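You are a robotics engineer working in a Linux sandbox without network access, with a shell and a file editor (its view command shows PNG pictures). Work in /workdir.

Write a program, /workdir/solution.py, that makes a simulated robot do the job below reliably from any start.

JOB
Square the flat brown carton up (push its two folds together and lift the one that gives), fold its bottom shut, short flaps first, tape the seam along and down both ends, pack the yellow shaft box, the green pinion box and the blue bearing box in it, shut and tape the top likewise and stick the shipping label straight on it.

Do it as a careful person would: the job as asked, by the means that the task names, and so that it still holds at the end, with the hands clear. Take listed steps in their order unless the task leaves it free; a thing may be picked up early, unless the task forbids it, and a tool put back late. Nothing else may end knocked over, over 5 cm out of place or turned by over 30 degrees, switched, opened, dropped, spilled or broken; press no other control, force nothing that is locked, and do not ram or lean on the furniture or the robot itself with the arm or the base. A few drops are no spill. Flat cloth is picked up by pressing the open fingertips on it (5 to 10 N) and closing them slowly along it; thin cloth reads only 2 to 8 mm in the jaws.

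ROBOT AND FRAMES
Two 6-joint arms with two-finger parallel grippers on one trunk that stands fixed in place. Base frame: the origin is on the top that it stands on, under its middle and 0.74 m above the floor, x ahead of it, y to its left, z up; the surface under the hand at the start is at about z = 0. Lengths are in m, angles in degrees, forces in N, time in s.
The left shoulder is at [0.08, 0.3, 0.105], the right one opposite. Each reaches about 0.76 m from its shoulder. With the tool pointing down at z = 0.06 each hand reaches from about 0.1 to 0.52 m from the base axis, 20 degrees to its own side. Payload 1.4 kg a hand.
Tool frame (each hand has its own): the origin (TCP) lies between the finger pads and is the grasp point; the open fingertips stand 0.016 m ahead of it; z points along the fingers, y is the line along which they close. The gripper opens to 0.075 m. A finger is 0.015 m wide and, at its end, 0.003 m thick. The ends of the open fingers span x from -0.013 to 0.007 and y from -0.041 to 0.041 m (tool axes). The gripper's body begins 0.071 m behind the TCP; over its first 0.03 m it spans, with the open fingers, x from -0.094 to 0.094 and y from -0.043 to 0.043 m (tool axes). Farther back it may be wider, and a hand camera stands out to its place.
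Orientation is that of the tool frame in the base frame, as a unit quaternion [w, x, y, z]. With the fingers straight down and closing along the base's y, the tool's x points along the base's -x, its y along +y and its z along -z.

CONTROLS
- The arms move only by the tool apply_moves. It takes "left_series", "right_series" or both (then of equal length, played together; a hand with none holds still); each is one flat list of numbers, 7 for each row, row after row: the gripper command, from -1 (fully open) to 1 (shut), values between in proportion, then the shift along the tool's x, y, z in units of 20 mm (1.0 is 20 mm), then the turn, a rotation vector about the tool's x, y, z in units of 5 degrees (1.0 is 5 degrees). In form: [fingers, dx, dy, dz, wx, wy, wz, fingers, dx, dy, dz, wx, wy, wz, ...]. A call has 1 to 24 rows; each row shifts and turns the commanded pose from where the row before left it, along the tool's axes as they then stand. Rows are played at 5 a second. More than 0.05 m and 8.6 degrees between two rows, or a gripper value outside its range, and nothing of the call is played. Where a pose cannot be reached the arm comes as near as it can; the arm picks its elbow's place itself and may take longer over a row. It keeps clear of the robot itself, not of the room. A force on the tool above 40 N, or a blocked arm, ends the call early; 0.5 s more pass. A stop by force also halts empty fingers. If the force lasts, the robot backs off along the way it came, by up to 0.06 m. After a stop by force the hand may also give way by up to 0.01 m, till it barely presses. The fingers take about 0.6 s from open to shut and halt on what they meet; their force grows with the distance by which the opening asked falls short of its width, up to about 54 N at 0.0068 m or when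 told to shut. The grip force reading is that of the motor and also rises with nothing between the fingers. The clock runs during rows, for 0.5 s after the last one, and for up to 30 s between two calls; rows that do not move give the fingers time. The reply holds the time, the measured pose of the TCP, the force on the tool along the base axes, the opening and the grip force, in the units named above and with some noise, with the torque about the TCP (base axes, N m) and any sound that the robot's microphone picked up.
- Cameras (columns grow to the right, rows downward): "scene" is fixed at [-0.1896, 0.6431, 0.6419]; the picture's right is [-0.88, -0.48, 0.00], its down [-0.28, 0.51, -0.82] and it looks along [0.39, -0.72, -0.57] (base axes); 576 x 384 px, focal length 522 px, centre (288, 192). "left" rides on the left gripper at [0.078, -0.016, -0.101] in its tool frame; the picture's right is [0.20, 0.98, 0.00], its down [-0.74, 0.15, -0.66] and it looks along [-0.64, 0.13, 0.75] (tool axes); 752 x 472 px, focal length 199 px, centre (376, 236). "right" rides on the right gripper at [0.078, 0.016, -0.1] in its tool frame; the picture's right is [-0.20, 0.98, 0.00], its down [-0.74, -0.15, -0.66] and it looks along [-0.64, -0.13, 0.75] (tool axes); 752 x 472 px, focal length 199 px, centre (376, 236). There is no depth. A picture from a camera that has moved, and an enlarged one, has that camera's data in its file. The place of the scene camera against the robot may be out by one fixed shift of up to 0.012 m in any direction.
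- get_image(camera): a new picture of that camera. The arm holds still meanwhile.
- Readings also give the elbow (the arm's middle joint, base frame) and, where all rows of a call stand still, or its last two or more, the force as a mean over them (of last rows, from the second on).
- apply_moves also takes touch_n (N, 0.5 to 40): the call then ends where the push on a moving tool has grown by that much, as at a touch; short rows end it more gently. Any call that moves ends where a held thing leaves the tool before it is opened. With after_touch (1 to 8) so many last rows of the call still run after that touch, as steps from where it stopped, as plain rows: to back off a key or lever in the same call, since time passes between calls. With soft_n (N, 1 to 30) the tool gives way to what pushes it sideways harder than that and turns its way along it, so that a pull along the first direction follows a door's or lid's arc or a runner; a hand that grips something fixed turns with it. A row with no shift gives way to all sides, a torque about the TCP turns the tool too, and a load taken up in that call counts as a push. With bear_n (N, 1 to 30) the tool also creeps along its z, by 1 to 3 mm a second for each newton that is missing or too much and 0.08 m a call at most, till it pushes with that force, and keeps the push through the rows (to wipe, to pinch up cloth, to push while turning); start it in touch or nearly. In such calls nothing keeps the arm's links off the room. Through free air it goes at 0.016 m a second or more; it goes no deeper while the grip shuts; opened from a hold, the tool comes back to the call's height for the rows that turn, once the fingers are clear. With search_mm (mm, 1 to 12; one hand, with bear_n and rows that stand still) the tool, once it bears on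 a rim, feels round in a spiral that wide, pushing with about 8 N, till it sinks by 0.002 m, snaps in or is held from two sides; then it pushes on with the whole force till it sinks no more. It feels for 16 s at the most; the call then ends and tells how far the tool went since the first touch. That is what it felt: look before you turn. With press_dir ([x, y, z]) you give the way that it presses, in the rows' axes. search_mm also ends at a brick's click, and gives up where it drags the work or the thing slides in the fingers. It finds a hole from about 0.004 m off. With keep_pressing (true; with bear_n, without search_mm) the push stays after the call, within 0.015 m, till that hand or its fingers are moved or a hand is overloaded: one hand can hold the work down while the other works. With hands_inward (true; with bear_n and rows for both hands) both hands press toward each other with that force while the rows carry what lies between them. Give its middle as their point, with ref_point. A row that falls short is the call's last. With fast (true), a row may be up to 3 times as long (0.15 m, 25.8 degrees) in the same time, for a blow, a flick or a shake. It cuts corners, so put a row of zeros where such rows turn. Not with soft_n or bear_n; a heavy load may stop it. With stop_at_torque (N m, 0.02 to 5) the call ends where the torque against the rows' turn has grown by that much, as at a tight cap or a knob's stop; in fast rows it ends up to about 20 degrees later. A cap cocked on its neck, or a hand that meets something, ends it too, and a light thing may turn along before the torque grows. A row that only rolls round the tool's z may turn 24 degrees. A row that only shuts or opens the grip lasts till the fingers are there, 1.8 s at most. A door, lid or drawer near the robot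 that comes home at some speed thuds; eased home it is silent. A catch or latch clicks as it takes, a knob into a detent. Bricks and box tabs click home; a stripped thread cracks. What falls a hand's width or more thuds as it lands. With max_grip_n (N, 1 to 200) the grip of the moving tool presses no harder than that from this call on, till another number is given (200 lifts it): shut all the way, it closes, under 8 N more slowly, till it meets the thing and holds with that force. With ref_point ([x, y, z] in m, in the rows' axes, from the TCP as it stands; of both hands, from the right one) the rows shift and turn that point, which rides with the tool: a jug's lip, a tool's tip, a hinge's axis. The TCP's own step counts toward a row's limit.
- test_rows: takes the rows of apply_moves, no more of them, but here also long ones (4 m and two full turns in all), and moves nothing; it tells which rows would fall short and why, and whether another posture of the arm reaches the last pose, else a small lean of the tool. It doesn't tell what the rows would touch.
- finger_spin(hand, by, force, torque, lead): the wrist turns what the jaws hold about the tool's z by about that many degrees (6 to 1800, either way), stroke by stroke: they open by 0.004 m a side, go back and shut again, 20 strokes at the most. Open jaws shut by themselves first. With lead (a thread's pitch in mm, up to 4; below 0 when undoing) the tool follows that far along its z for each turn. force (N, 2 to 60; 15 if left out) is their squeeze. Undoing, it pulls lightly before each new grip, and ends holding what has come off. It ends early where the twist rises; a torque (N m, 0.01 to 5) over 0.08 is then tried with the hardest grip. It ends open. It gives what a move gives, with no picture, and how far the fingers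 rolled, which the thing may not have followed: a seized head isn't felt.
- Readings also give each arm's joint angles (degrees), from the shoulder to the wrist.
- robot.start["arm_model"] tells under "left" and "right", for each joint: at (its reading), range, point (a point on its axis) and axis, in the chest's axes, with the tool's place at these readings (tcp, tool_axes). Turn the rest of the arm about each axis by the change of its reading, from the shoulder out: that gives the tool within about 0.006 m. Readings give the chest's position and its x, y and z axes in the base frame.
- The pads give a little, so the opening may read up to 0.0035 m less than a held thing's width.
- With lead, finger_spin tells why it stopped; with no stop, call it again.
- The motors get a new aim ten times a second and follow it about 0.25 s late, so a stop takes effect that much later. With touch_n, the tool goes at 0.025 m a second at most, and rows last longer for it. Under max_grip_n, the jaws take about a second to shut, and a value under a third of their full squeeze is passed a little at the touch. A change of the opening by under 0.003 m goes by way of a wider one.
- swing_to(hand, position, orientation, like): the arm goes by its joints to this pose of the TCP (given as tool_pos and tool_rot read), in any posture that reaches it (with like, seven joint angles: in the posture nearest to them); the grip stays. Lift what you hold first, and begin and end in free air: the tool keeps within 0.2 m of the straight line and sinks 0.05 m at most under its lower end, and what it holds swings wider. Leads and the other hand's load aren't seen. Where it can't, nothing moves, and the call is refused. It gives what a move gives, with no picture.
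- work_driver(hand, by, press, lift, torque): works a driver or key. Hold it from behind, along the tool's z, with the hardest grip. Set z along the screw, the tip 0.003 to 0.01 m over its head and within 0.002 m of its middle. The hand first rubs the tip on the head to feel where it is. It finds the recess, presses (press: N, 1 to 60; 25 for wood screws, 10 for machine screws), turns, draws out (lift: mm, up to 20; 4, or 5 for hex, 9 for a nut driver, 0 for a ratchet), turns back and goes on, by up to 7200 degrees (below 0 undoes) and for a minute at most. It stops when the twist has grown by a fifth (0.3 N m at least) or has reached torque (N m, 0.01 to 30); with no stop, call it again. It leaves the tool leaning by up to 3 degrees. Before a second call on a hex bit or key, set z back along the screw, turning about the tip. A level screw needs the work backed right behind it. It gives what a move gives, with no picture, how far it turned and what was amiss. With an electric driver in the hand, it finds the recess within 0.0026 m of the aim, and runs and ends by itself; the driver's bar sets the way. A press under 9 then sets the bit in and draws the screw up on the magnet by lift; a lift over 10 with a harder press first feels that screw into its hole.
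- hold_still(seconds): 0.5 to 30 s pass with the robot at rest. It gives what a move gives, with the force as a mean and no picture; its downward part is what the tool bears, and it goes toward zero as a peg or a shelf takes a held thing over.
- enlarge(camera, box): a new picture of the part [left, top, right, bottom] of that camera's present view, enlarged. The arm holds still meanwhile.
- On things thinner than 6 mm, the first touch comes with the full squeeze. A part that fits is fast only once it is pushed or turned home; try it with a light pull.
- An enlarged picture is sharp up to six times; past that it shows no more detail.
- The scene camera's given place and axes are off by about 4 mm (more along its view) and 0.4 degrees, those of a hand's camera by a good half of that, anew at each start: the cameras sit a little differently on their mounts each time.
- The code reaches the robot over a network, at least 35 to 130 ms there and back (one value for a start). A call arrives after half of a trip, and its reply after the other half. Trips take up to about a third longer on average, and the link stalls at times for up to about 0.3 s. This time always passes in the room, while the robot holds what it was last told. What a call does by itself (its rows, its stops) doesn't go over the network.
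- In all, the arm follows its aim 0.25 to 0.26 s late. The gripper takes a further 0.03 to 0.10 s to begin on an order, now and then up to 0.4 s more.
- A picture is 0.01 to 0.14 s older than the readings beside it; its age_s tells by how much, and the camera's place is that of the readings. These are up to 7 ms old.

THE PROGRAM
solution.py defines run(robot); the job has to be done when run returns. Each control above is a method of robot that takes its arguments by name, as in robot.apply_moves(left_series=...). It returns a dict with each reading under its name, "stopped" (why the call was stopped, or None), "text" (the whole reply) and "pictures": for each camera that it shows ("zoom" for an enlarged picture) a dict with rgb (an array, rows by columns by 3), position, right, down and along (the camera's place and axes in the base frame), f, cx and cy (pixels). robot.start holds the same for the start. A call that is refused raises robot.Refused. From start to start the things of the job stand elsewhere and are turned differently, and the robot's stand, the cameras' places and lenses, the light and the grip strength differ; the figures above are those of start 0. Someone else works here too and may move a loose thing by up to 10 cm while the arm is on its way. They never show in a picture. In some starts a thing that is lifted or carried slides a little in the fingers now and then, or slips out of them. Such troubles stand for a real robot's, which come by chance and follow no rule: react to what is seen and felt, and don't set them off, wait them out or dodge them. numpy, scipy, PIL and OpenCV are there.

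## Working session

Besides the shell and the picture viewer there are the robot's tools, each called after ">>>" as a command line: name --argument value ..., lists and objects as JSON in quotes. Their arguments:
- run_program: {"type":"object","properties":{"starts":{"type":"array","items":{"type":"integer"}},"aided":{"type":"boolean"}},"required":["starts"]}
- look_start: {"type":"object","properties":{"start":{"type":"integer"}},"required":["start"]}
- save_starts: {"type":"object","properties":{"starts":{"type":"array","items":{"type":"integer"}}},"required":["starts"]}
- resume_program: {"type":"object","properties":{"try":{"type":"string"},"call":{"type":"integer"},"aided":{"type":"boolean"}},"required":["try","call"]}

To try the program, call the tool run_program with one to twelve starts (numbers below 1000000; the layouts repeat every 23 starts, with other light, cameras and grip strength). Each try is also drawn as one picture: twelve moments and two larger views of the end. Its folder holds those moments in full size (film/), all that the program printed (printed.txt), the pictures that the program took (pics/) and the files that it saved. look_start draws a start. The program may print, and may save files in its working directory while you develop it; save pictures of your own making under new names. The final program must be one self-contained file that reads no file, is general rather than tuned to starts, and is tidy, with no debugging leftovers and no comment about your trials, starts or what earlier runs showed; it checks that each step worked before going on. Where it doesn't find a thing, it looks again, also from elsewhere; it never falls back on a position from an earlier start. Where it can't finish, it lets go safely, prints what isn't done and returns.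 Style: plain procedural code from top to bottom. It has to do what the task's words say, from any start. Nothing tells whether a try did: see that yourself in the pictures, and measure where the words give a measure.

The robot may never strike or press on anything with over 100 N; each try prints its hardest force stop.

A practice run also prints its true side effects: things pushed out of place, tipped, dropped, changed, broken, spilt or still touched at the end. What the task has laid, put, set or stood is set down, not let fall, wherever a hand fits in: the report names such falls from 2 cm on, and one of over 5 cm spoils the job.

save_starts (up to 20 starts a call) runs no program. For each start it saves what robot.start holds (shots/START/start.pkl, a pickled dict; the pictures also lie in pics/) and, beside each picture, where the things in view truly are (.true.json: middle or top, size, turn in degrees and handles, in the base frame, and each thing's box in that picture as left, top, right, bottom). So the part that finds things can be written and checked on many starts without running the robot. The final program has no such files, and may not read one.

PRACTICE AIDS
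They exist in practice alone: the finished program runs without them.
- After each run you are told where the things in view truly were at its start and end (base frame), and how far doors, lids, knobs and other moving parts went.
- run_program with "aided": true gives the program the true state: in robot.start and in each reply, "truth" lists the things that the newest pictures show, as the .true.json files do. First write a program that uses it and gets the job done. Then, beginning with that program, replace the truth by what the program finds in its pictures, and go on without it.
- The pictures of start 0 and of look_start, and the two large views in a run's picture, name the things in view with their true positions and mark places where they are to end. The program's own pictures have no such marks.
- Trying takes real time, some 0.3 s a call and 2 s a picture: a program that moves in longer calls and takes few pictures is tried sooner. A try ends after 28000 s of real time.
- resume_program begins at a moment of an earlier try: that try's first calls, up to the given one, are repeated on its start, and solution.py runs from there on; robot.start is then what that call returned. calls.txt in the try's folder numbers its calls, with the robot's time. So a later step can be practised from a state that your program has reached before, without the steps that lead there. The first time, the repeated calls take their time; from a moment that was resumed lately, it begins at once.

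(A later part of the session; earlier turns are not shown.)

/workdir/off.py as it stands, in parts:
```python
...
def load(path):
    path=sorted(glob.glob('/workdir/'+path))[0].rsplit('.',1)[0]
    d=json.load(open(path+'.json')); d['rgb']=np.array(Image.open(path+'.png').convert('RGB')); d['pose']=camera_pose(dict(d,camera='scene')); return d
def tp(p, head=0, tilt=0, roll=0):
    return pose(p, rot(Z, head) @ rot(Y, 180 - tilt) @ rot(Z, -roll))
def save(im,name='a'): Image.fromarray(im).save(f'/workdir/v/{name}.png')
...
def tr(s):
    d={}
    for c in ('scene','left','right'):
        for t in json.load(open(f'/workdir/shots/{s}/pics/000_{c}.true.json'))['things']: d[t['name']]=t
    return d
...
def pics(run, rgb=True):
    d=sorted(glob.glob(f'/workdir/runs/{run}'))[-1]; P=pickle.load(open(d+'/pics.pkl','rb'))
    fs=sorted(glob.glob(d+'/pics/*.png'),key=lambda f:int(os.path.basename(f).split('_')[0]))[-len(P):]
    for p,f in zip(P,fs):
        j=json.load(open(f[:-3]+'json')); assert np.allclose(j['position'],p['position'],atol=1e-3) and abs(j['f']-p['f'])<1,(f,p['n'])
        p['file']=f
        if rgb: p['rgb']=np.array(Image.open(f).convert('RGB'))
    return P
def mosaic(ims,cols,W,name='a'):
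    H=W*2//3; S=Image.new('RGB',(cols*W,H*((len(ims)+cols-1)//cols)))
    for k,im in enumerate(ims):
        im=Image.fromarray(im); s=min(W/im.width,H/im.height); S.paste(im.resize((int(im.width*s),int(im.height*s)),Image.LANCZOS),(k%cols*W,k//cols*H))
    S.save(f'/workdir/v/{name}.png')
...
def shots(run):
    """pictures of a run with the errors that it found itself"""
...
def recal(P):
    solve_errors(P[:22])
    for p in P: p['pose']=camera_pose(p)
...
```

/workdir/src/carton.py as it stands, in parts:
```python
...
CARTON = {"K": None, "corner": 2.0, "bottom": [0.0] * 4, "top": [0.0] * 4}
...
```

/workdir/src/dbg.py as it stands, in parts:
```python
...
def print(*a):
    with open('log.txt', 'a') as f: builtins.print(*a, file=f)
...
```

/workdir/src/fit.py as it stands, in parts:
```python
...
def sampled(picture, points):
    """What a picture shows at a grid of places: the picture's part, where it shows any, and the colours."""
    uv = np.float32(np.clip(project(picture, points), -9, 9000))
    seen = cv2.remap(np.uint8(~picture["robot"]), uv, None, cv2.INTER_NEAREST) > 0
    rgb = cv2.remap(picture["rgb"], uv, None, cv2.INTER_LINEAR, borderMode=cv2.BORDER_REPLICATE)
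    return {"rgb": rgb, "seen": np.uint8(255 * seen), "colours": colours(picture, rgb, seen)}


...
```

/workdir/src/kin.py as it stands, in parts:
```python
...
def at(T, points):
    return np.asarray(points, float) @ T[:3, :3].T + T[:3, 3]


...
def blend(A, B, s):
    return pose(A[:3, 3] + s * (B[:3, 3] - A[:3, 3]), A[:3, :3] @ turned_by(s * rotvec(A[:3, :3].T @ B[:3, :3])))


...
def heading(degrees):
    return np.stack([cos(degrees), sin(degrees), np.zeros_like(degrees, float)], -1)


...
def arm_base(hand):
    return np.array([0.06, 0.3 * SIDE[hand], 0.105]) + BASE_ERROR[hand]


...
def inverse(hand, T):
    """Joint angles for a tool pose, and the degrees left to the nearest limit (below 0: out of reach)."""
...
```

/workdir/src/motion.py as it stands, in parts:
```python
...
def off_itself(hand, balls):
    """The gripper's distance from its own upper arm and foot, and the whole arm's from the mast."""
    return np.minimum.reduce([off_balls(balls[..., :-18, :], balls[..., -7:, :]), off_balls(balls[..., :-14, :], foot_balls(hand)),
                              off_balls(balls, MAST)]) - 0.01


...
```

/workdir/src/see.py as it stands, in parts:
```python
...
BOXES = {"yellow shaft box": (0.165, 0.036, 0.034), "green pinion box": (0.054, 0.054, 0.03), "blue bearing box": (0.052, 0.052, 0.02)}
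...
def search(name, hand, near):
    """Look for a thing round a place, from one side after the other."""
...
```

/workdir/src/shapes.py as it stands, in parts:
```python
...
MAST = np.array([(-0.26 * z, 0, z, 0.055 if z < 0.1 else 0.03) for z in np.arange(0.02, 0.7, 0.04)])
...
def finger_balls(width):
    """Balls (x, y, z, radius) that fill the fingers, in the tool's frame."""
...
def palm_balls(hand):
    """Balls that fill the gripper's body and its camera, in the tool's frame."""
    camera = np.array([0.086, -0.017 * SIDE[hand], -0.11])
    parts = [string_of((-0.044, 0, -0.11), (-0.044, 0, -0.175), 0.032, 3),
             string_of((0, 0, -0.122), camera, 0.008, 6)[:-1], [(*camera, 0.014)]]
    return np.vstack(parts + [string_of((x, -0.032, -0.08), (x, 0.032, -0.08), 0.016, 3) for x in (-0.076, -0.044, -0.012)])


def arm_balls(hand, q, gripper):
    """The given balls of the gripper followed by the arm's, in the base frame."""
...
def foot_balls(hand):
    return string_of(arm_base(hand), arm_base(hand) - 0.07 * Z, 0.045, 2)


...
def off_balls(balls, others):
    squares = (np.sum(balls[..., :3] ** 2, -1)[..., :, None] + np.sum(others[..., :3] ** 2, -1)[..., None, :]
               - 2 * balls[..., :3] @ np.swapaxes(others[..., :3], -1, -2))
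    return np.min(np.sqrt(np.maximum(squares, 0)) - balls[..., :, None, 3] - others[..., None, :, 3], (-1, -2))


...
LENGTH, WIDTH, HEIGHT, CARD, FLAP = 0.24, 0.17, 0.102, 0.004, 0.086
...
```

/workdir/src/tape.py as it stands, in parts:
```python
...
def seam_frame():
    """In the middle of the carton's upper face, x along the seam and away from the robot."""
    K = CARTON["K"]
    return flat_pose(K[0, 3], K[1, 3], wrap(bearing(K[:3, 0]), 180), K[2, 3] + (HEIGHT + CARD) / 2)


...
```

View /workdir/v/a.png

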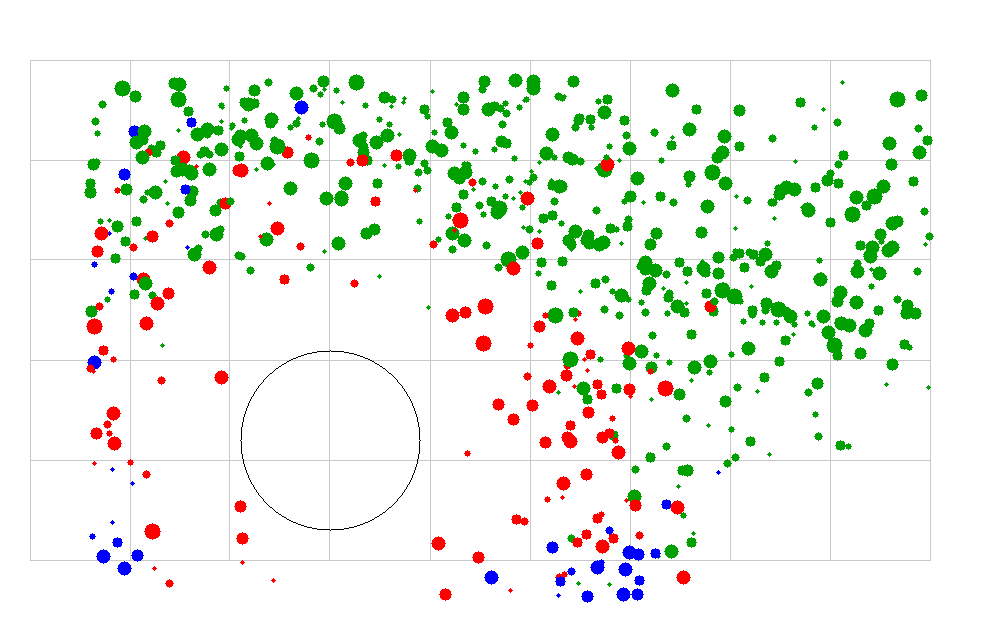

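```bash
cd /workdir && cat > /tmp/t1.py <<'E'
exec(open('/workdir/off.py').read())
from scipy.optimize import minimize
D=[d for d in pickle.load(open('runs/060_start3/tests.pkl','rb')) if 'at its end' not in d[2] and 'another posture' not in d[2]]
D=[d for d in D if (d[0][:3,3]-arm_base('left'))@heading(-28)>0.0]
T=np.array([d[0] for d in D]); bad=np.array(['every row' not in d[2] for d in D]); o=np.array([d[1] for d in D])
short=np.array([[float(v) for v in re.search(r'short by ([\d.]+) m and ([\d.]+)',d[2]).groups()] if b else [0,0] for d,b in zip(D,bad)])
h='left'; q=inverse(h,T)[0]
print(len(D),bad.sum())
def best(v):
    s=np.argsort(v); e=np.cumsum(~bad[s])+(bad.sum()-np.cumsum(bad[s])); k=e.argmin(); return int(e[k]), round(float(v[s][k]),4), round(float(v[bad].max()),4), int((v[~bad]<v[bad].max()).sum())
res=[]
for x in np.arange(-0.1,0.11,0.02):
  for y in (-0.04,0,0.04):
    for z in np.arange(-0.2,0.03,0.02):
        p=T[:,:3,:3]@(x,y,z)+T[:,:3,3]-arm_base(h)
        res.append((best(np.hypot(p[:,0],p[:,1])),'cyl',round(x,2),y,round(z,2)))
        res.append((best(np.maximum(abs(p[:,0]),abs(p[:,1]))),'sq',round(x,2),y,round(z,2)))
res.sort()
for r in res[:8]: print(r)
r=np.hypot(*(T[:,:2,3]-arm_base(h)[:2]).T)
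for k in np.flatnonzero(bad)[np.argsort(-r[bad])][:30]: print(T[k,:3,3].round(3),r[k].round(3),q[k].round(),o[k].round(3),short[k])
E
python3 /tmp/t1.py
```

```text
622 97
((59, 0.1313, 0.2313, 401), 'cyl', np.float64(-0.02), 0, np.float64(-0.08))
((61, 0.1308, 0.228, 393), 'cyl', np.float64(-0.02), 0, np.float64(-0.06))
((63, 0.1357, 0.2249, 382), 'cyl', np.float64(-0.02), 0, np.float64(-0.04))
((64, 0.1398, 0.2471, 406), 'cyl', np.float64(-0.04), 0, np.float64(-0.06))
((67, 0.136, 0.235, 408), 'cyl', np.float64(-0.02), 0, np.float64(-0.1))
((68, 0.1316, 0.2222, 372), 'cyl', np.float64(-0.02), 0, np.float64(-0.02))
((68, 0.1421, 0.2505, 417), 'cyl', np.float64(-0.04), 0, np.float64(-0.08))
((70, 0.1219, 0.2122, 374), 'cyl', np.float64(0.0), 0, np.float64(-0.08))
[0.127 0.11  0.036] 0.201 [-89.  11. 121.  63.  23.   1.] -0.004 [0.005 2.   ]
[0.198 0.161 0.023] 0.196 [-86. -29. 164.  32.  34. -84.] 0.03 [ 0.01 10.  ]
[-0.009  0.123  0.026] 0.19 [-82. -28. 154.  47. -19. 105.] 0.017 [ 0.117 22.   ]
[0.026 0.126 0.023] 0.177 [-70. -34. 158.  37. -21.  46.] 0.022 [0.045 5.   ]
[0.204 0.391 0.051] 0.17 [  6. -17. 139.  55.  33.  21.] -0.002 [0.005 1.   ]
[0.086 0.132 0.02 ] 0.17 [-89. -23. 146.  49.  -6. -63.] 0.01 [0.013 7.   ]
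[0.094 0.14  0.058] 0.164 [-32. -50. 159.  54. -29.  71.] 0.01 [0.009 3.   ]
[0.185 0.406 0.059] 0.164 [ 26. -18. 136.  58.  13.  -3.] -0.004 [ 0.04 10.  ]
[0.012 0.145 0.047] 0.162 [-117.  -32.  145.   64.   -4. -115.] 0.001 [ 0.111 66.   ]
[0.201 0.373 0.022] 0.159 [ 53. -36. 155.  53.  -9.  95.] 0.017 [ 0.014 11.   ]
[0.181 0.201 0.028] 0.156 [ -43.  -48.  157.   54.  -11. -102.] 0.009 [0.004 4.   ]
[0.027 0.147 0.028] 0.156 [-63. -28. 154.  44. -32.  17.] 0.015 [0.028 4.   ]
[0.106 0.151 0.025] 0.156 [-105.  -23.  150.   49.   19.  -45.] 0.018 [ 0.033 20.   ]
[0.163 0.414 0.023] 0.154 [ 32.  -6. 137.  55.  13.  -8.] -0.002 [ 0.079 17.   ]
[0.197 0.367 0.07 ] 0.152 [   9.  -33.  141.   71.    1. -108.] -0.003 [0.004 1.   ]
[0.085 0.15  0.03 ] 0.152 [-97. -24. 145.  59.  -0. -84.] 0.022 [ 0.037 27.   ]
[0.082 0.15  0.067] 0.152 [-132.  -36.  152.   58.   34.  -38.] 0.012 [ 0.016 12.   ]
[0.211 0.311 0.059] 0.151 [-40. -42. 153.  61.  23. -75.] 0.002 [0.006 3.   ]
[0.03  0.152 0.066] 0.151 [-88. -28. 138.  67.   3.  77.] 0.022 [0.029 2.   ]
[0.011 0.158 0.044] 0.15 [-86. -33. 148.  55.  -8.  51.] 0.018 [0.077 5.   ]
[0.154 0.416 0.036] 0.15 [ 84. -38. 154.  59. -13.  94.] -0.0 [ 0.125 73.   ]
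[0.189 0.229 0.046] 0.147 [  9. -34. 151.  62. -17.  80.] 0.003 [0.003 4.   ]
[0.007 0.164 0.028] 0.146 [-103.  -11.  138.   66.    8.   84.] 0.001 [0.095 6.   ]
[0.202 0.267 0.03 ] 0.146 [-43. -14. 144.  54.  21. -19.] -0.003 [0.024 7.   ]
[0.204 0.321 0.035] 0.145 [ 65. -34. 160.  53. -34.  50.] 0.006 [0.005 5.   ]
[0.054 0.156 0.021] 0.144 [-76. -45. 157.  54. -28. -85.] 0.009 [ 0.079 46.   ]
[0.158 0.196 0.032] 0.143 [-69. -48. 156.  54.   5. -67.] 0.005 [0.009 7.   ]
[0.06  0.157 0.054] 0.143 [-72.  -2. 129.  74.  -2.  60.] 0.037 [0.025 3.   ]
[0.195 0.346 0.032] 0.142 [ 21. -45. 154.  48.   4.  21.] -0.001 [ 0.026 10.   ]
[0.071 0.159 0.056] 0.142 [-69. -28. 141.  64.  -1.  58.] 0.014 [0.025 2.   ]
```

```bash
cd /workdir && cat > /tmp/t1.py <<'E'
exec(open('/workdir/off.py').read())
from scipy.optimize import minimize
D=[d for d in pickle.load(open('runs/060_start3/tests.pkl','rb')) if 'at its end' not in d[2] and 'another posture' not in d[2]]
D=[d for d in D if (d[0][:3,3]-arm_base('left'))@heading(-28)>0.0]
T=np.array([d[0] for d in D]); bad=np.array(['every row' not in d[2] for d in D]); o=np.array([d[1] for d in D])
h='left'; q=inverse(h,T)[0]
G=np.vstack([finger_balls(0.075),palm_balls(h)])
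T0=tp((0.25,0.2,0.14),-30)
# clearance along the straight path, too
paths=np.array([[blend(T0,U,s) for s in np.linspace(0.3,1,15)] for U in T])
Q,M=inverse(h,paths)
B=arm_balls(h,Q,G)
def best(v):
    s=np.argsort(v); e=np.cumsum(~bad[s])+(bad.sum()-np.cumsum(bad[s])); k=e.argmin(); return int(e[k]), round(float(v[s][k]),4), np.sort(v[bad])[-6:].round(3), int((v[~bad]<v[bad].max()).sum())
O=np.array([off_itself(h,b) for b in B])
print('end',best(O[:,-1])); print('path',best(O.min(1)))
up=np.array([off_balls(b[..., :-18, :], b[..., -7:, :]) for b in B]).min(1)
ft=np.array([off_balls(b[..., :-14, :], foot_balls(h)) for b in B]).min(1)
nf=len(finger_balls(0.075))
ff=np.array([off_balls(b[..., :nf, :], foot_balls(h)) for b in B]).min(1)
ma=np.array([off_balls(b, MAST) for b in B]).min(1)
res=[]
for a in np.arange(-0.02,0.05,0.005):
  for b in np.arange(-0.02,0.07,0.005):
    for c in np.arange(-0.02,0.07,0.005):
      for d in (-0.01,0,0.01,0.02):
        p=(up<a)|(ft<b)|(ff<c)|(ma<d); res.append((int((p!=bad).sum()),int((~p&bad).sum()),round(a,3),round(b,3),round(c,3),d))
res.sort()
for r in res[:6]: print(*r)
res.sort(key=lambda r:r[0]+6*r[1])
for r in res[:3]: print(*r)
E
python3 /tmp/t1.py
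```

```text
end (91, -0.0011, array([0.03 , 0.033, 0.034, 0.034, 0.037, 0.04 ]), 331)
path (83, -0.0014, array([0.029, 0.03 , 0.033, 0.034, 0.035, 0.037]), 332)
61 46 -0.02 0.025 -0.02 -0.01
61 46 -0.02 0.025 -0.015 -0.01
61 46 -0.02 0.025 -0.01 -0.01
61 46 -0.02 0.025 -0.005 -0.01
61 46 -0.02 0.025 0.0 -0.01
61 46 -0.02 0.025 0.005 -0.01
132 6 0.015 -0.02 0.055 -0.01
132 6 0.015 -0.015 0.055 -0.01
132 6 0.015 -0.01 0.055 -0.01
```

```bash
cd /workdir && cat lg.sh; W=150 ./lg.sh 059_start11 | grep -v "^#" | awk 'NR<=400' | grep -n "pick\|set \|saw\|== \|stop\|Trouble\|Slipped" | cut -c1-170 | tail -60
```

```text
#!/bin/bash
# lg.sh RUN_startN [from] [to] : short log
f=$(ls -d /workdir/runs/$1* | head -1); [ -d /workdir/runs/$1 ] && f=/workdir/runs/$1
sed -n "/${2:-.}/,/${3:-NOTHING}/p" $f/log.txt | sed -E 's/ ([lr])\[[^]]*\] e\[/ \1[/g; s/ F\[[^]]*\]//g; s/s\/[0-9]+\]/]/; s/ [bt]\[(-?[0-4]\??,?){4}\]//g; s/0\.([0-9])/.\1/g; s/^ +/ /' | grep -v "^ option\|^ track" | cut -c1-${W:-130}
2:== call 66: calibrated
3: saw tape gun 22 [.197 .491] .77 err [-4  2] .5
4: saw shipping label 22 [.038 .55 ] .91 err [-4  0] -.1
5: saw yellow shaft box 22 [ .227 -.066] .82 err [-3  1] -.3
6: saw green pinion box 22 [ .279 -.256] .70 err [-4 -1] -.9
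7: saw blue bearing box 22 [ .161 -.212] .57 err [-1 -1] -.2
8:== call 73: surveyed
9: pick yellow shaft box .11
10: saw yellow shaft box right [ .229 -.06 ] .93 err [-1  7] -.3
12: set yellow shaft box [ .26  -.37   .017] {'centre': [.256, -.368, .017], 'yaw': .0, 'tilt': 0}
13: pick green pinion box .11
14: saw green pinion box right [ .315 -.244] .47 err [32 11] 178.2
15: pick green pinion box .11
16: saw green pinion box right [ .28  -.258] .79 err [-3 -3] .8
17: pick green pinion box .11
18: saw green pinion box right [ .315 -.242] .47 err [32 13] -178.7
19: pick green pinion box .11
20: saw green pinion box right [ .281 -.259] .78 err [-2 -4] .1
22: set green pinion box [ .32  -.3    .015] {'centre': [.317, -.304, .015], 'yaw': 9.0, 'tilt': 0}
23: pick blue bearing box .43
24: saw blue bearing box right [ .16  -.205] .77 err [-2  6] .2
26: stop: out of reach
27: saw blue bearing box scene [ .162 -.204] .77 err [0 7] 1.0
28: pick blue bearing box .3
29: saw blue bearing box right [ .16  -.205] .76 err [-2  6] -.3
31: stop: out of reach
33: set blue bearing box [ .24 -.3   .01] {'centre': [.236, -.304, .01], 'yaw': 9.0, 'tilt': 0}
34:== call 125: cleared
39:== call 142: drawn
41:[176] stop: r[-1 -2 4] 0d | K[.252 .085 .007] yaw88 up-y~0 c2
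55:== call 174: squared
66:== call 198: bottom up
70:== call 209: short flaps
76:== call 221: yawed
80:== call 232: long flaps
81: saw tape gun left [.2   .495] .93 err [-1  6] .7
82:== call 242: gun ready
85: stop: out of reach
86: stop: stopped in row 10 (left hand): the arm was blocked; the commanded pose is now the measured one
90:== call 283: taped
96:== call 301: on end
102: stop: out of reach
104:== call 313: upright
105: pick yellow shaft box .58
106: saw yellow shaft box right [ .174 -.356] .86 err [-82  12] -179.8
107: pick yellow shaft box 28.44
109: stop: out of reach
111: stop: out of reach
113: stop: out of reach
117: place, end = pick_box(name, places, tilt)
118: File "solution.py", line 1277, in pick_box
121: raise Trouble(f"the {hand} arm met something on its way")
122:<run_path>.Trouble: the right arm met something on its way
124:== call 319: end
```

```bash
cd /workdir && cat > /tmp/t3.py <<'E'
exec(open('/workdir/off.py').read())
for s in range(23):
    t=tr(s); f=lambda n:(f"{t[n]['centre'][0]:.2f},{t[n]['centre'][1]:.2f},{t[n]['yaw']:.0f}" if n in t else '-')
    print(s,*[f(n) for n in ('flat brown carton',*BOXES,'red tape gun','shipping label','leaflet')],sep=' | ')
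E
python3 /tmp/t3.py
```

```text
0 | 0.12,-0.06,-94 | 0.24,0.16,-124 | 0.12,0.12,154 | 0.03,0.13,166 | 0.07,-0.53,86 | 0.22,-0.47,-99 | 0.39,-0.15,-94
1 | 0.18,0.15,90 | 0.19,-0.23,-6 | 0.19,-0.07,5 | 0.33,-0.10,-155 | 0.23,0.64,-82 | 0.04,0.55,90 | -
2 | - | 0.25,0.25,-156 | 0.16,0.14,144 | 0.04,0.13,-79 | 0.16,-0.55,83 | 0.32,-0.42,-115 | 0.42,-0.10,-104
3 | 0.23,0.20,90 | 0.20,-0.11,-123 | 0.09,-0.13,-151 | 0.20,0.03,-106 | 0.28,0.69,-82 | 0.09,0.60,90 | -
4 | 0.18,0.19,97 | 0.10,-0.10,-80 | - | 0.21,-0.05,134 | - | 0.00,0.66,103 | -
5 | 0.32,0.24,101 | 0.19,0.01,-5 | 0.18,-0.08,-57 | 0.33,-0.02,109 | 0.26,0.67,-90 | 0.09,0.61,89 | -
6 | 0.22,0.11,89 | 0.15,-0.09,153 | 0.32,-0.15,-67 | 0.32,-0.06,118 | 0.23,0.59,-82 | 0.04,0.50,90 | -
7 | 0.23,0.20,90 | 0.21,-0.03,-76 | 0.28,-0.18,127 | 0.18,-0.16,-85 | 0.28,0.69,-82 | 0.09,0.60,90 | -
8 | 0.23,0.15,90 | 0.08,-0.15,-17 | 0.21,-0.15,-161 | 0.18,-0.00,-172 | 0.28,0.64,-82 | 0.09,0.55,90 | -
9 | 0.23,0.20,90 | 0.38,-0.09,98 | 0.28,-0.07,102 | 0.17,0.03,40 | 0.28,0.69,-82 | 0.09,0.60,90 | -
10 | 0.23,0.15,90 | 0.13,-0.13,-11 | 0.38,-0.13,85 | 0.26,-0.04,-55 | 0.28,0.64,-82 | 0.09,0.55,90 | -
11 | - | 0.23,-0.07,133 | 0.28,-0.26,-67 | 0.16,-0.21,132 | 0.23,0.64,-82 | 0.04,0.55,90 | -
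12 | - | 0.29,0.07,4 | 0.12,0.11,-97 | 0.24,0.25,-160 | 0.13,-0.61,103 | 0.31,-0.51,-126 | 0.48,-0.20,-87
13 | - | 0.29,-0.21,74 | 0.19,-0.05,143 | 0.14,-0.19,-52 | 0.23,0.64,-82 | 0.04,0.55,90 | -
14 | - | 0.16,-0.06,-165 | 0.16,-0.23,-81 | 0.28,-0.07,96 | 0.23,0.64,-82 | 0.04,0.55,90 | -
15 | 0.23,0.20,90 | 0.32,0.01,2 | 0.38,-0.18,-117 | 0.18,-0.16,-129 | 0.28,0.69,-82 | 0.09,0.60,90 | -
16 | - | 0.19,-0.22,-93 | - | 0.26,-0.05,169 | 0.23,0.64,-82 | 0.04,0.55,90 | -
17 | - | 0.15,-0.21,100 | 0.25,-0.09,151 | 0.15,-0.05,171 | 0.23,0.64,-82 | 0.04,0.55,90 | -
18 | - | 0.12,-0.11,-150 | 0.23,0.03,129 | 0.35,-0.20,-6 | 0.28,0.69,-82 | 0.09,0.60,90 | -
19 | - | 0.20,-0.24,-66 | 0.31,-0.30,25 | - | 0.28,0.59,-82 | 0.09,0.50,90 | -
20 | - | 0.22,-0.20,-66 | 0.15,-0.04,133 | 0.32,-0.01,-179 | 0.23,0.64,-82 | 0.04,0.55,90 | -
21 | 0.18,0.15,90 | 0.14,-0.09,-89 | - | 0.33,-0.09,13 | 0.23,0.64,-82 | 0.04,0.55,90 | -
22 | 0.18,0.15,90 | 0.18,-0.19,-87 | 0.20,-0.03,-139 | 0.32,-0.02,-93 | 0.23,0.64,-82 | 0.04,0.55,90 | -
```

```bash
cd /workdir && for s in 7 19; do W=150 ./lg.sh 059_start$s cleared "yawed"; done
```

```text
== call 109: cleared
 pair 506 207 cost -.12 -.00 room .180
 touch [.0003 .0003] True
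 touch [-.0057 -.0026 -.0039] True
[143] dragged: l[-2 0 6] 0d r[-1 3 0] 1d | K[.236 .122 .008] yaw84 up-y~2 c2
 pair 514 207 cost -.12 -.02 room .173
 touch [ .0001 -.0001] True
 touch [.0005 .0008] True
[167] dragged: l[-4 5 7] 1d r[2 10 11] 3d | K[.248 .092 .007] yaw90 up-y~0 c2
== call 142: drawn
 touch [-.0006 -.0007] True
[183] stop: r[0 -8 4] 1d | K[.248 .092 .007] yaw90 up-y~0 c2
 touch [.0054 .0055] True
 touch [.0208 .0204] True
[193] in: l[-2 0 -3] 0d r[0 -8 4] 1d | K[.25 .073 .007] yaw90 up-y~0 c2
[194] 2: l[2 15 -9] 4d r[0 -8 4] 1d | K[.25 .072 .007] yaw90 up-y~0 c2
[195] 5: l[3 21 -12] 6d r[0 -8 4] 1d | K[.249 .072 .01 ] yaw90 up-y~1 c2
[196] 10: l[6 30 -16] 8d r[0 -9 4] 1d | K[.25 .071 .018] yaw90 up-y~3 c2
[198] 20: l[6 33 -14] 9d r[0 -9 4] 1d | K[.251 .069 .032] yaw90 up-y~7 c2
[199] 32: l[7 42 -13] 12d r[0 -10 4] 1d | K[.252 .065 .047] yaw90 up-y~11 c2
[200] 45: l[-1 58 -10] 15d r[0 -12 4] 2d | K[.25 .06 .062] yaw90 up-y~16 c2
[202] 60: l[-4 30 -1] 7d r[0 -15 4] 2d | K[.251 .024 .078] yaw90 up-y~0 c60
[203] 75: l[-1 6 8] 2d r[0 -15 4] 2d | K[.251 -.007 .089] yaw89 up-y~1 c84
[217] 136: l[-2 57 23] 9d r[0 -14 4] 2d | K[.251 -.037 .079] yaw90 up-y~5 c135
[219] back: l[0 -3 3] 2d r[2 -13 5] 2d | K[.251 -.004 .088] yaw90 up-y~0 c100
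== call 174: squared
 pair 546 2723 cost .80 .37 room .249
[238] squeeze: l[5 7 -5] 3d r[7 -12 5] 2d | K[.254 .02 .088] yaw90 up-y~0 c81
[240] half: l[6 7 -6] 3d r[12 -11 5] 4d | K[.257 .01 .088] yaw91 up-y~0 c82
[241] carried: l[4 6 -6] 3d r[12 -12 5] 4d | K[.256 -.002 .088] yaw91 up-y~0 c82
[252] brought: | K[.254 -.002 .088] yaw91 up-y~0 c81
 pair 1051 2792 cost .91 1.05 room .247
[261] squeeze: l[-4 6 -5] 1d r[8 -11 3] 2d | K[.255 -.006 .088] yaw91 up-y~0 c79
[265] half: l[0 6 -10] 2d r[8 -11 -3] 3d | K[.263 -.006 .169] yaw92 up-z~45 c77
[268] carried: l[6 4 -4] 3d r[10 -14 2] 4d | K[.276 -.006 .137] yaw92 up-z~0 c78
[276] brought: | K[.275 -.006 .137] yaw92 up-z~0 c78
== call 198: bottom up
 pair 1592 836 cost .57 .43 room .029
[290] bent: l[-3 -7 3] 2d r[4 -5 7] 1d | K[.257 -.009 .137] yaw-177 up-z~0 c24
[292] free: l[-1 1 2] 1d r[4 -3 -1] 1d | K[.287 -.031 .144] yaw-157 up-z~10 c38
== call 209: short flaps
 pair 273 1761 cost .19 .30 room .144
[306] squeeze: l[-2 3 -2] 1d r[4 -7 1] 2d | K[.303 -.057 .137] yaw-161 up-z~0 c37
[308] half: l[-1 -1 3] 1d r[2 -7 2] 1d | K[.287 -.032 .137] yaw-174 up-z~0 c40
[310] carried: l[-1 0 3] 1d r[3 -7 4] 1d | K[.277 -.009 .137] yaw176 up-z~0 c42
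[318] brought: | K[.277 -.009 .136] yaw176 up-z~0 c42
 pair 20 20 cost .31 .74 room .150
[325] squeeze: l[1 6 -1] 1d r[-1 -12 -3] 3d | K[.277 -.01 .137] yaw174 up-z~0 c34
[327] half: l[-2 2 3] 1d r[2 -6 2] 1d | K[.272 -.007 .137] yaw174 up-z~0 c36
[329] carried: l[-2 2 2] 1d r[2 -6 3] 1d | K[.269 -.004 .137] yaw175 up-z~0 c38
[336] brought: | K[.269 -.005 .136] yaw174 up-z~0 c40
 pair 20 20 cost .32 .88 room .148
[343] squeeze: l[2 5 -1] 1d r[-4 -11 -4] 3d | K[.267 -.006 .137] yaw171 up-z~0 c32
[345] half: l[0 1 2] 1d r[1 -6 2] 1d | K[.261 -.004 .137] yaw172 up-z~0 c34
[347] carried: l[-1 2 2] 1d r[0 -7 3] 1d | K[.257 -.003 .137] yaw174 up-z~0 c37
[355] brought: | K[.259 -.006 .136] yaw173 up-z~0 c40
 pair 20 20 cost .32 1.62 room .148
[362] squeeze: l[3 7 -3] 1d r[-2 -12 -6] 3d | K[.258 -.006 .137] yaw171 up-z~0 c32
[364] half: l[0 4 1] 1d r[1 -7 3] 1d | K[.253 -.004 .137] yaw170 up-z~0 c36
[366] carried: l[0 3 0] 1d r[1 -8 2] 1d | K[.25 -.002 .136] yaw173 up-z~0 c38
 settle right .012 1.5
[374] brought: | K[.25 -.003 .136] yaw172 up-z~0 c40
 File "solution.py", line 1815, in run
 try: _run(robot)
 File "solution.py", line 1784, in run
 shut_and_tape(); ends()
 File "solution.py", line 1580, in shut_and_tape
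 bring(level_pose(SEAM_HEADING))
 File "solution.py", line 1165, in bring
 raise Trouble("the carton did not go where it should")
<run_path>.Trouble: the carton did not go where it should

== call 258: end
== call 145: cleared
 pair 496 207 cost -.11 -.02 room .157
 touch [-.0008 -.0003] True
 touch [-.0005 -.0005] True
[170] dragged: l[0 11 6] 2d r[6 21 10] 5d | K[.25 .096 .007] yaw90 up-y~0 c2
== call 161: drawn
 touch [-.0004 -.0005] True
[185] stop: r[-1 -2 3] 1d | K[.25 .095 .007] yaw90 up-y~0 c2
 touch [.0056 .0059] True
 touch [.0094 .0137 .0136] True
[197] in: l[2 0 0] 1d r[-1 -2 4] 1d | K[.25 .082 .007] yaw89 up-y~0 c2
[198] 2: l[7 15 -5] 5d r[-1 -2 4] 1d | K[.249 .081 .007] yaw89 up-y~0 c2
[199] 5: l[8 21 -10] 6d r[-1 -2 4] 1d | K[.249 .081 .01 ] yaw89 up-y~1 c2
[200] 10: l[13 30 -15] 10d r[-1 -2 4] 1d | K[.25 .08 .017] yaw89 up-y~2 c4
[201] 20: l[8 28 -12] 8d r[-1 -2 4] 1d | K[.249 .075 .031] yaw89 up-y~0 c19
[202] 32: l[11 27 -4] 8d r[-1 -3 4] 0d | K[.25 .067 .049] yaw89 up-y~0 c32
[204] 45: l[5 24 1] 6d r[-1 -3 4] 0d | K[.25 .054 .066] yaw89 up-y~0 c47
[205] 60: l[1 19 7] 5d r[-1 -3 4] 1d | K[.249 .032 .081] yaw89 up-y~0 c65
[207] 75: l[3 2 9] 2d r[-1 -3 4] 1d | K[.249 .004 .09 ] yaw89 up-y~1 c85
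[221] 136: l[6 53 21] 10d r[-1 -5 4] 1d | K[.249 -.028 .079] yaw89 up-y~5 c135
[223] back: l[5 -1 4] 1d r[-1 -5 4] 1d | K[.249 .009 .088] yaw89 up-y~0 c98
== call 194: squared
 pair 627 2642 cost .84 .67 room .248
[242] squeeze: l[12 7 -3] 4d r[10 -10 4] 3d | K[.255 .024 .089] yaw89 up-y~0 c89
[244] half: l[10 7 -4] 4d r[16 -9 4] 5d | K[.257 .016 .089] yaw91 up-y~0 c92
[245] carried: l[9 7 -4] 4d r[15 -9 4] 5d | K[.256 .004 .089] yaw92 up-y~0 c92
[256] brought: | K[.254 .005 .089] yaw91 up-y~0 c91
 pair 1113 1932 cost .93 1.13 room .248
clipped right [ .264 -.16   .126] [ -7.  17. 128.  88.  60. -75.] .4
 TEXT 266 right hand out of reach, approached as far as the arm can: row 22 (row 22: joint 4 at its end (1 is at the shoulder); short by .006 m and 4.
 stop: out of reach
[268] squeeze: l[8 7 2] 2d r[1 -7 -4] 1d | K[.257 .007 .089] yaw90 up-y~0 c93
[272] half: l[9 5 9] 3d r[6 -7 -22] 6d | K[.266 .011 .165] yaw89 up-y~42 c97
[275] carried: l[13 7 6] 4d r[11 -6 0] 3d | K[.283 .004 .137] yaw88 up-z~0 c96
[285] brought: | K[.279 .002 .137] yaw88 up-z~0 c94
== call 219: bottom up
 pair 1465 851 cost .44 .50 room .030
[298] bent: l[8 -19 12] 5d r[10 28 20] 7d | K[.282 .004 .136] yaw88 up-z~0 c91 b[153,-2,147,-2]
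[301] free: l[1 -2 1] 0d r[3 3 -5] 1d | K[.282 .004 .137] yaw88 up-z~0 c91 b[91,-1,87,-2]
== call 230: short flaps
 pair 1277 10 cost 1.09 .52 room .169
[314] squeeze: l[11 9 -3] 3d r[-3 -26 -13] 6d | K[.283 .003 .137] yaw88 up-z~0 c91 b[91,-1,87,-2]
[316] half: l[26 14 -8] 7d r[-16 -25 -19] 8d | K[.263 .01 .139] yaw60 up-z~2 c88 b[91,-1,87,-2]
[319] carried: l[38 9 -3] 8d r[-15 -10 -11] 6d | K[.252 .012 .138] yaw29 up-z~1 c88 b[91,-1,87,-1]
[329] brought: | K[.251 .012 .137] yaw28 up-z~0 c88 b[91,-1,87,-1]
== call 242: yawed
```

```bash
cd /workdir && cat ed.py; for s in 19; do W=150 ./lg.sh 059_start$s "yawed" upright; done
```

```text
def sub(f,a,b,n=1):
    s=open(f).read(); assert a in s,(f,a); open(f,'w').write(s.replace(a,b) if n==0 else s.replace(a,b,n))
def cut(f,a,b,new=''):
    """replace from the start of a up to the start of b (or the end)"""
    s=open(f).read(); i=s.index(a); j=s.index(b,i+1) if b else len(s); open(f,'w').write(s[:i]+new+s[j:])
== call 242: yawed
 pair 1347 871 cost .20 .25 room .034
[343] bent: l[10 -12 28] 6d r[11 13 28] 7d | K[.251 .017 .136] yaw28 up-z~0 c89 b[91,90,90,89]
[345] free: l[4 -3 1] 0d r[2 1 -2] 1d | K[.253 .013 .137] yaw28 up-z~0 c89 b[91,52,88,51]
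== call 253: long flaps
 saw tape gun left [.248 .446] .85 err [-3  7] .3
== call 263: gun ready
[382] hold: r[40 58 85] 22d | K[.252 .009 .136] yaw28 up-z~0 c88 b[91,89,90,90]
#266 d[6 2 -1] a77 err[-1 -1 -5] K[-3 -3] -0 
#267 d[-2 -2 -0] a76 err[-2 -0 -4] K[-3 -3] -0 
#268 d[3 1 -2] a77 err[-4 0 -3] K[-3 -3] -0 rip
#269 d[3 4 -4] a77 err[-5 1 -4] K[-3 -3] -0 rip
#270 d[3 -1 0] a77 err[-3 1 -4] K[-3 -3] -0 
#271 d[29 -1 1] a80 err[-2 -0 -4] K[-3 -3] -0 
#272 d[4 -3 4] a77 err[-1 -0 -4] K[-3 -3] -0 
#273 d[3 1 0] a77 err[-0 -0 -1] K[-3 -3] -0 rip
#274 d[-2 -0 -1] a78 err[-1 1 -0] K[-3 -3] -0 rip
[401] hold: r[12 31 57] 15d | K[.251 .009 .136] yaw28 up-z~0 c88 b[91,90,90,90]
#278 d[-1 2 -1] a68 err[-2 0 -0] K[-3 -2] -0 rip, rip
#279 d[-0 2 -1] a54 err[-3 -1 0] K[-3 -2] -0 rip, rip
#280 d[1 1 -1] a40 err[-3 -1 0] K[-3 -2] -0 rip
#281 d[ 9 -0 -10] a36 err[-2 -1 -1] K[-3 -2] -0 
#282 d[4 -2 -2] a33 err[-2 -1 -1] K[-3 -2] -0 
#283 d[3 -2 1] a29 err[-3 -1 -1] K[-3 -2] -0 
#284 d[-13 6 5] a23 err[1 1 -1] K[-9 -1] 1 rip
#285 d[-13 8 9] a24 err[1 0 -0] K[-10 -1] 1 rip
#286 d[-14 4 3] a42 err[1 0 -2] K[-10 -1] 1 
#287 d[-13 3 4] a50 err[1 0 -2] K[-10 -1] 1 snap
#288 d[2 0 3] a53 err[-2 -2 -2] K[-10 -1] 1 
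#289 d[3 -1 1] a58 err[-0 2 -2] K[-10 -1] 1 
== call 302: taped
 pair 2439 1933 cost .89 .65 room .184
[459] squeeze: l[9 14 -1] 5d r[16 -8 -4] 3d | K[.25 .008 .136] yaw29 up-z~0 c88 b[90,90,90,90]
[463] half: l[0 23 -24] 8d r[5 -4 -11] 1d | K[.273 .009 .193] yaw-75 up-x~43 c88 b[90,90,90,90]
[466] carried: l[4 18 -11] 6d r[3 -4 2] 1d | K[.303 .005 .13 ] yaw-88 up-x~2 c88 b[90,90,90,90]
[476] brought: | K[.301 .005 .123] yaw-90 up-x~2 c88 b[90?,90,90,90]
== call 320: on end
 pair 1962 2816 cost .89 .89 room .182
[484] squeeze: l[13 10 -2] 4d r[4 -7 -3] 2d | K[.302 .006 .124] yaw-90 up-x~2 c88 b[90?,90,90,90]
[487] half: l[5 11 -17] 5d r[9 -8 -11] 3d | K[.278 .004 .135] yaw-165 up+z~44 c88 b[90?,90,90,90]
[490] carried: l[-11 4 -9] 4d r[7 -13 -4] 2d | K[.25 -.003 .053] yaw-155 up+z~0 c88 b[90?,90,90,90]
[503] brought: | K[.248 -.002 .052] yaw-154 up+z~0 c88 b[90?,90?,90?,90?]
== call 332: upright
```

```bash
cd /workdir && W=150 ./lg.sh 059_start11 "gun ready" taped; cat > /tmp/t4.py <<'E'
exec(open('/workdir/off.py').read())
ims=[]
for r in ('059_start11','059_start19'):
    P=pics(r)
    for p in P:
        if p['tag'] in ('gun ready','taped') and p['camera']!='scene': print(r,p['n'],p['tag'],p['camera']); ims.append(p['rgb'])
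print(len(ims))
mosaic(ims[:12],4,480)
E
python3 /tmp/t4.py; sed -n 80,120p off.py
```

```text
== call 242: gun ready
[366] hold: r[34 46 84] 20d | K[.256 .001 .136] yaw25 up-z~0 c90 b[90,90,91,90]
#245 d[4 -1 -5] a77 err[-4 0 -7] K[1 -2] 0 
#246 d[4 -3 -4] a77 err[-5 0 -6] K[1 -2] 0 
#247 d[10 -4 -2] a77 err[-7 0 -5] K[4 -2] 1 rip
#248 d[18 -1 -4] a79 err[-8 -0 -6] K[9 -3] 1 rip
#249 d[12 -2 -2] a78 err[-7 1 -5] K[6 -2] 1 
#250 d[21 -5 -1] a78 err[-6 0 -5] K[2 -2] 1 
#251 d[2 -6 4] a76 err[-4 0 -5] K[2 -2] 1 
#252 d[3 -4 2] a77 err[-5 0 -3] K[2 -2] 1 rip
 TEXT 378 left hand out of reach, approached as far as the arm can: row 2 (row 2: the arm would meet the other arm; short by .005 m and .0 degrees)
 stop: out of reach
#253 d[-26 -4 2] a77 err[-5 -0 -3] K[2 -2] 1 
 stop: stopped in row 10 (left hand): the arm was blocked; the commanded pose is now the measured one
#254 d[-1 -1 2] a78 err[-3 -1 -4] K[2 -1] 1 rip, rip
 settle right .025 4.8
[387] hold: r[14 27 57] 15d | K[.257 .001 .136] yaw26 up-z~0 c90 b[90,90,91,90]
#258 d[5 3 0] a70 err[-5 -0 -1] K[2 -1] 1 rip, rip
#259 d[-1 6 -0] a55 err[-5 0 -1] K[2 -1] 1 rip, rip
#260 d[-5 10 -1] a40 err[-5 0 0] K[2 -1] 1 rip, rip
#261 d[-4 8 -0] a35 err[-3 1 -0] K[2 -1] 1 
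#262 d[ 5 7 -10] a33 err[-4 -1 -1] K[2 -1] 1 
#263 d[5 6 -6] a30 err[-3 -0 -1] K[2 -1] 1 
#264 d[-8 13 -3] a24 err[0 2 -1] K[-6 -1] 3 rip
#265 d[-8 14 0] a25 err[1 2 -1] K[-6 -1] 3 rip
#266 d[-9 14 -5] a43 err[0 2 -2] K[-6 -1] 3 
#267 d[-7 14 -5] a50 err[1 2 -3] K[-6 -1] 3 snap
#268 d[4 9 -5] a54 err[-2 0 -2] K[-6 -1] 3 
#269 d[6 8 -6] a59 err[-1 1 -2] K[-6 -1] 3 
 settle left .016 1.9
== call 283: taped
059_start11 281 gun ready left
059_start11 282 gun ready right
059_start11 286 taped left
059_start11 289 taped right
059_start11 299 taped left
059_start11 300 taped right
059_start19 300 gun ready left
059_start19 301 gun ready right
059_start19 305 taped left
059_start19 308 taped right
059_start19 318 taped left
059_start19 319 taped right
12
    for p in P: T.update(p['truth'])
    return P,T
SEEN={}
exec('def true_pose'+open('/workdir/src/dbg.py').read().split('def true_pose')[1])
def shots(run):
    """pictures of a run with the errors that it found itself"""
    fake(); S=pickle.load(open(f'/workdir/runs/{run}/snaps.pkl','rb')); v=pickle.loads(S[max(S)])
    for k in ('HOME','EYE','JOINT_ERROR','BASE_ERROR','CAMERA_ERROR','TINT','STATE'): globals()[k].update(v[k])
    P=pics(run)
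    for p in P:
        p['snap']=pickle.loads(S[max(k for k in S if k<=p['n'])]); STATE['reply']=p['reply']
        for k in ('GRIP','LOAD'): globals()[k].update(p['snap'][k])
        prepared(p)
    return P
def recal(P):
    solve_errors(P[:22])
    for p in P: p['pose']=camera_pose(p)
def masked(p):
    im=p['rgb'].copy(); e=p['robot']^(cv2.erode(np.uint8(p['robot']),np.ones((3,3)))>0); im[e]=(255,0,255); return im
```

View /workdir/v/a.png

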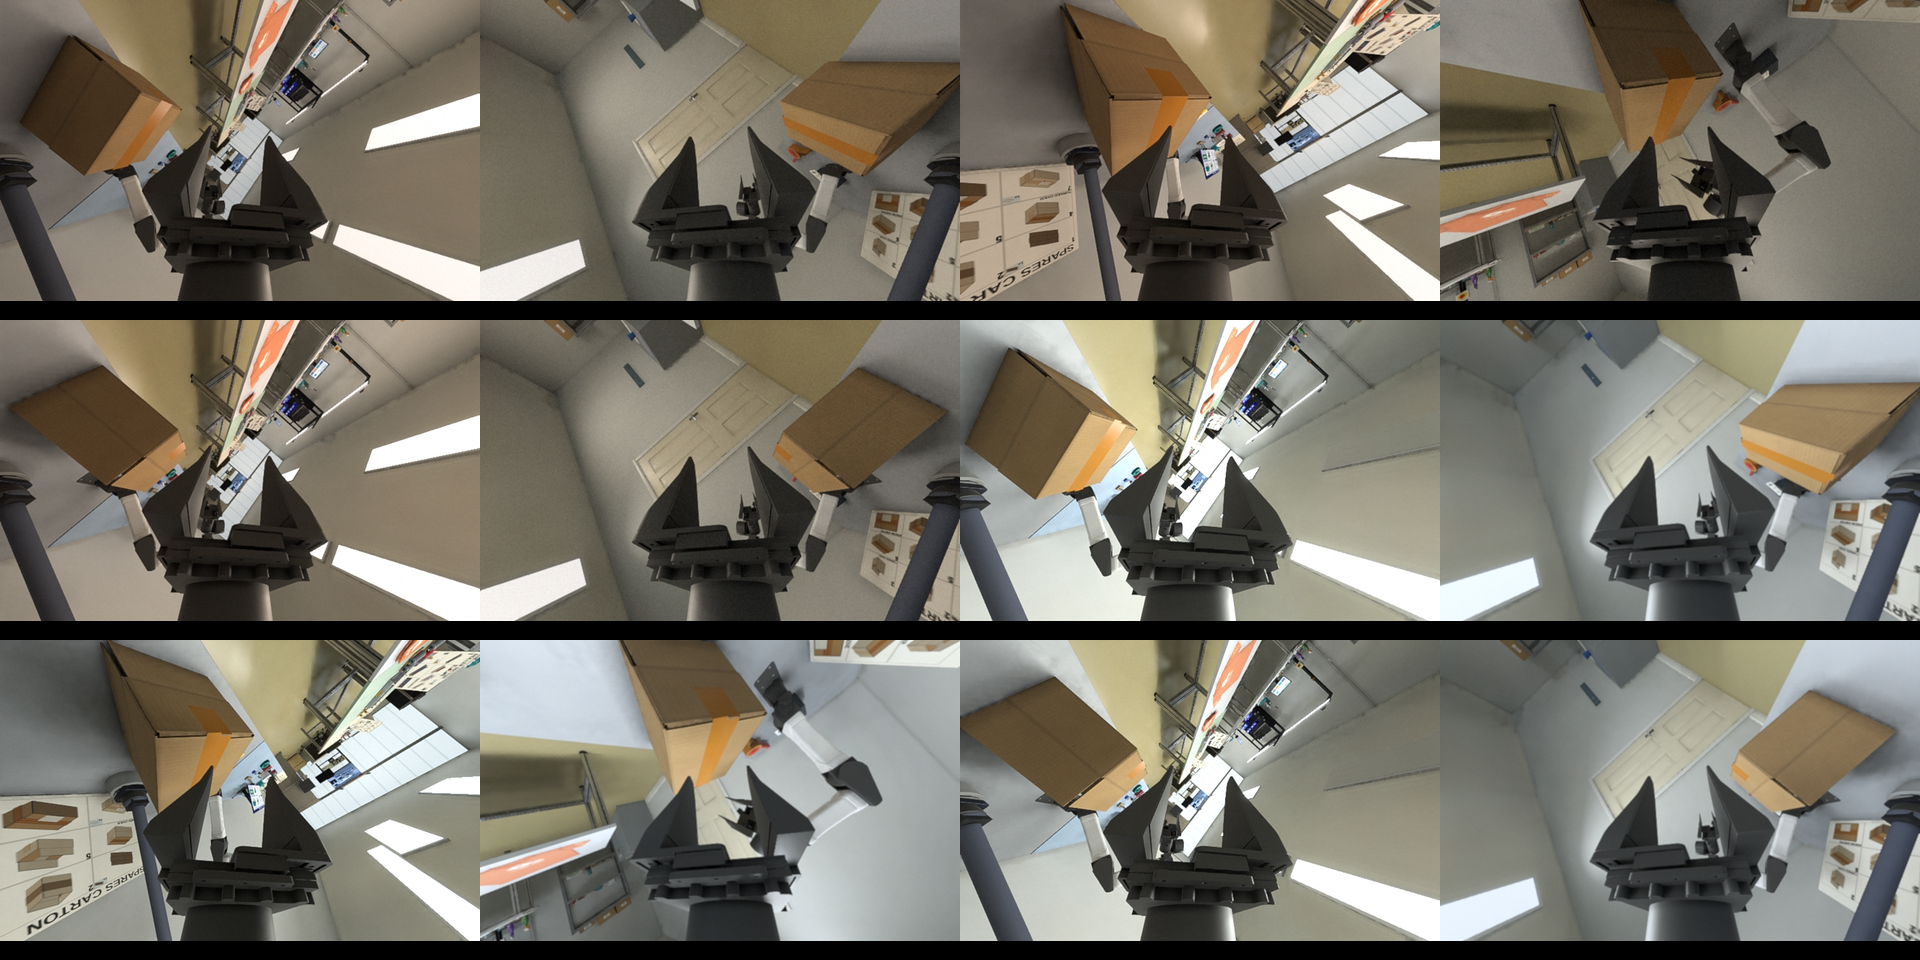

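```bash
cd /workdir && cat > /tmp/t4.py <<'E'
exec(open('/workdir/off.py').read())
ims=[]
for r in ('059_start11','059_start19'):
    P=shots(r); recal(P)
    Q=[p for p in P if p['tag']=='taped' and p['camera']!='scene'][:2]; O=[p for p in P if p['tag']=='gun ready' and p['camera']!='scene'][-2:]
    CARTON.update(Q[0]['snap']['CARTON']); S=seam_frame(); e=LENGTH/2+CARD
    s=np.arange(-e-0.06,e+0.06,0.002); y=np.arange(-0.07,0.0701,0.002)
    pts=at(S,np.stack(np.broadcast_arrays(np.clip(s,-e,e)[:,None],y,-np.maximum(np.abs(s)-e,0)[:,None]),-1))
    for p in Q+O:
        m=sampled(p,pts); rgb=cv2.GaussianBlur(np.float32(m['rgb']),(0,0),1)+1; rich=np.log(rgb[...,0]/rgb[...,2])
        d=rich-np.median(rich[:,np.abs(y)>0.045],1)[:,None]
        ims+= [m['rgb']*(m['seen']>0)[...,None], np.uint8(np.clip(d*400,0,255))[...,None].repeat(3,2)]
        print(r,p['camera'],np.median(d[:,np.abs(y)<0.012],1)[2::6].round(1))
save(cv2.resize(np.hstack(ims),None,fx=1.2,fy=1.6))
E
python3 /tmp/t4.py | grep -v calibration
```

```text
059_start11 left [ 0.1  0.1 -0.2 -0.1  0.   0.   0.  -0.  -0.1 -0.3 -0.4 -0.4 -0.4 -0.4 -0.4 -0.   0.3  0.4  0.5  0.6  0.7  0.7  0.7  0.8  0.8  0.8  0.9  0.8  0.8  0.8  0.8]
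059_start11 right [ 0.5  0.5  0.7  0.8  0.8  0.6  0.8  0.8  0.8  0.8  0.8  0.8  0.8  0.7  0.7  0.7  0.7  0.6  0.6  0.5  0.5  0.5  0.5  0.5  0.5  0.2  0.4  0.5  0.2 -0.3 -0.3]
059_start11 left [-0.1 -0.3 -0.4 -0.   0.8  1.   0.7  0.7  0.7  0.7  0.7  0.7  0.7  0.7  0.7  0.6  0.6  0.5  0.4  0.4  0.2  0.1 -0.  -0.1 -0.1 -0.2 -0.1  0.4  0.4  0.4  0.5]
059_start11 right [ 0.1  0.1 -0.  -0.1 -0.1  0.7  0.8  0.8  0.8  0.8  0.8  0.8  0.8  0.8  0.8  0.8  0.8  0.7  0.7  0.7  0.7  0.7  0.6  0.6  0.7  0.5  0.8  0.1 -0.3 -0.3 -0. ]
059_start19 left [ 0.1  0.1 -0.2 -0.1  0.   0.   0.   0.  -0.2 -0.3 -0.3 -0.3 -0.4 -0.4 -0.4 -0.4 -0.1  0.3  0.4  0.4  0.7  0.7  0.7  0.7  0.8  0.7  0.7  0.7  0.7  0.6  0.6]
059_start19 right [ 0.3  0.4  0.5  0.6  0.6  0.5  0.7  0.7  0.7  0.8  0.8  0.7  0.7  0.7  0.7  0.6  0.6  0.6  0.5  0.5  0.5  0.5  0.6  0.7  0.6  0.4  0.6  0.5  0.1 -0.3 -0.3]
059_start19 left [-0.1 -0.3 -0.3  0.1  0.8  1.   0.6  0.6  0.6  0.6  0.6  0.6  0.6  0.7  0.6  0.6  0.6  0.6  0.6  0.5  0.4  0.3  0.2  0.  -0.1 -0.2 -0.2  0.2  0.3  0.3  0.3]
059_start19 right [ 0.2  0.   0.1  0.   0.3  0.5  0.7  0.7  0.7  0.7  0.7  0.7  0.7  0.7  0.7  0.7  0.7  0.7  0.7  0.7  0.6  0.6  0.6  0.6  0.6  0.6  0.7  0.2 -0.2 -0.3 -0.1]
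```

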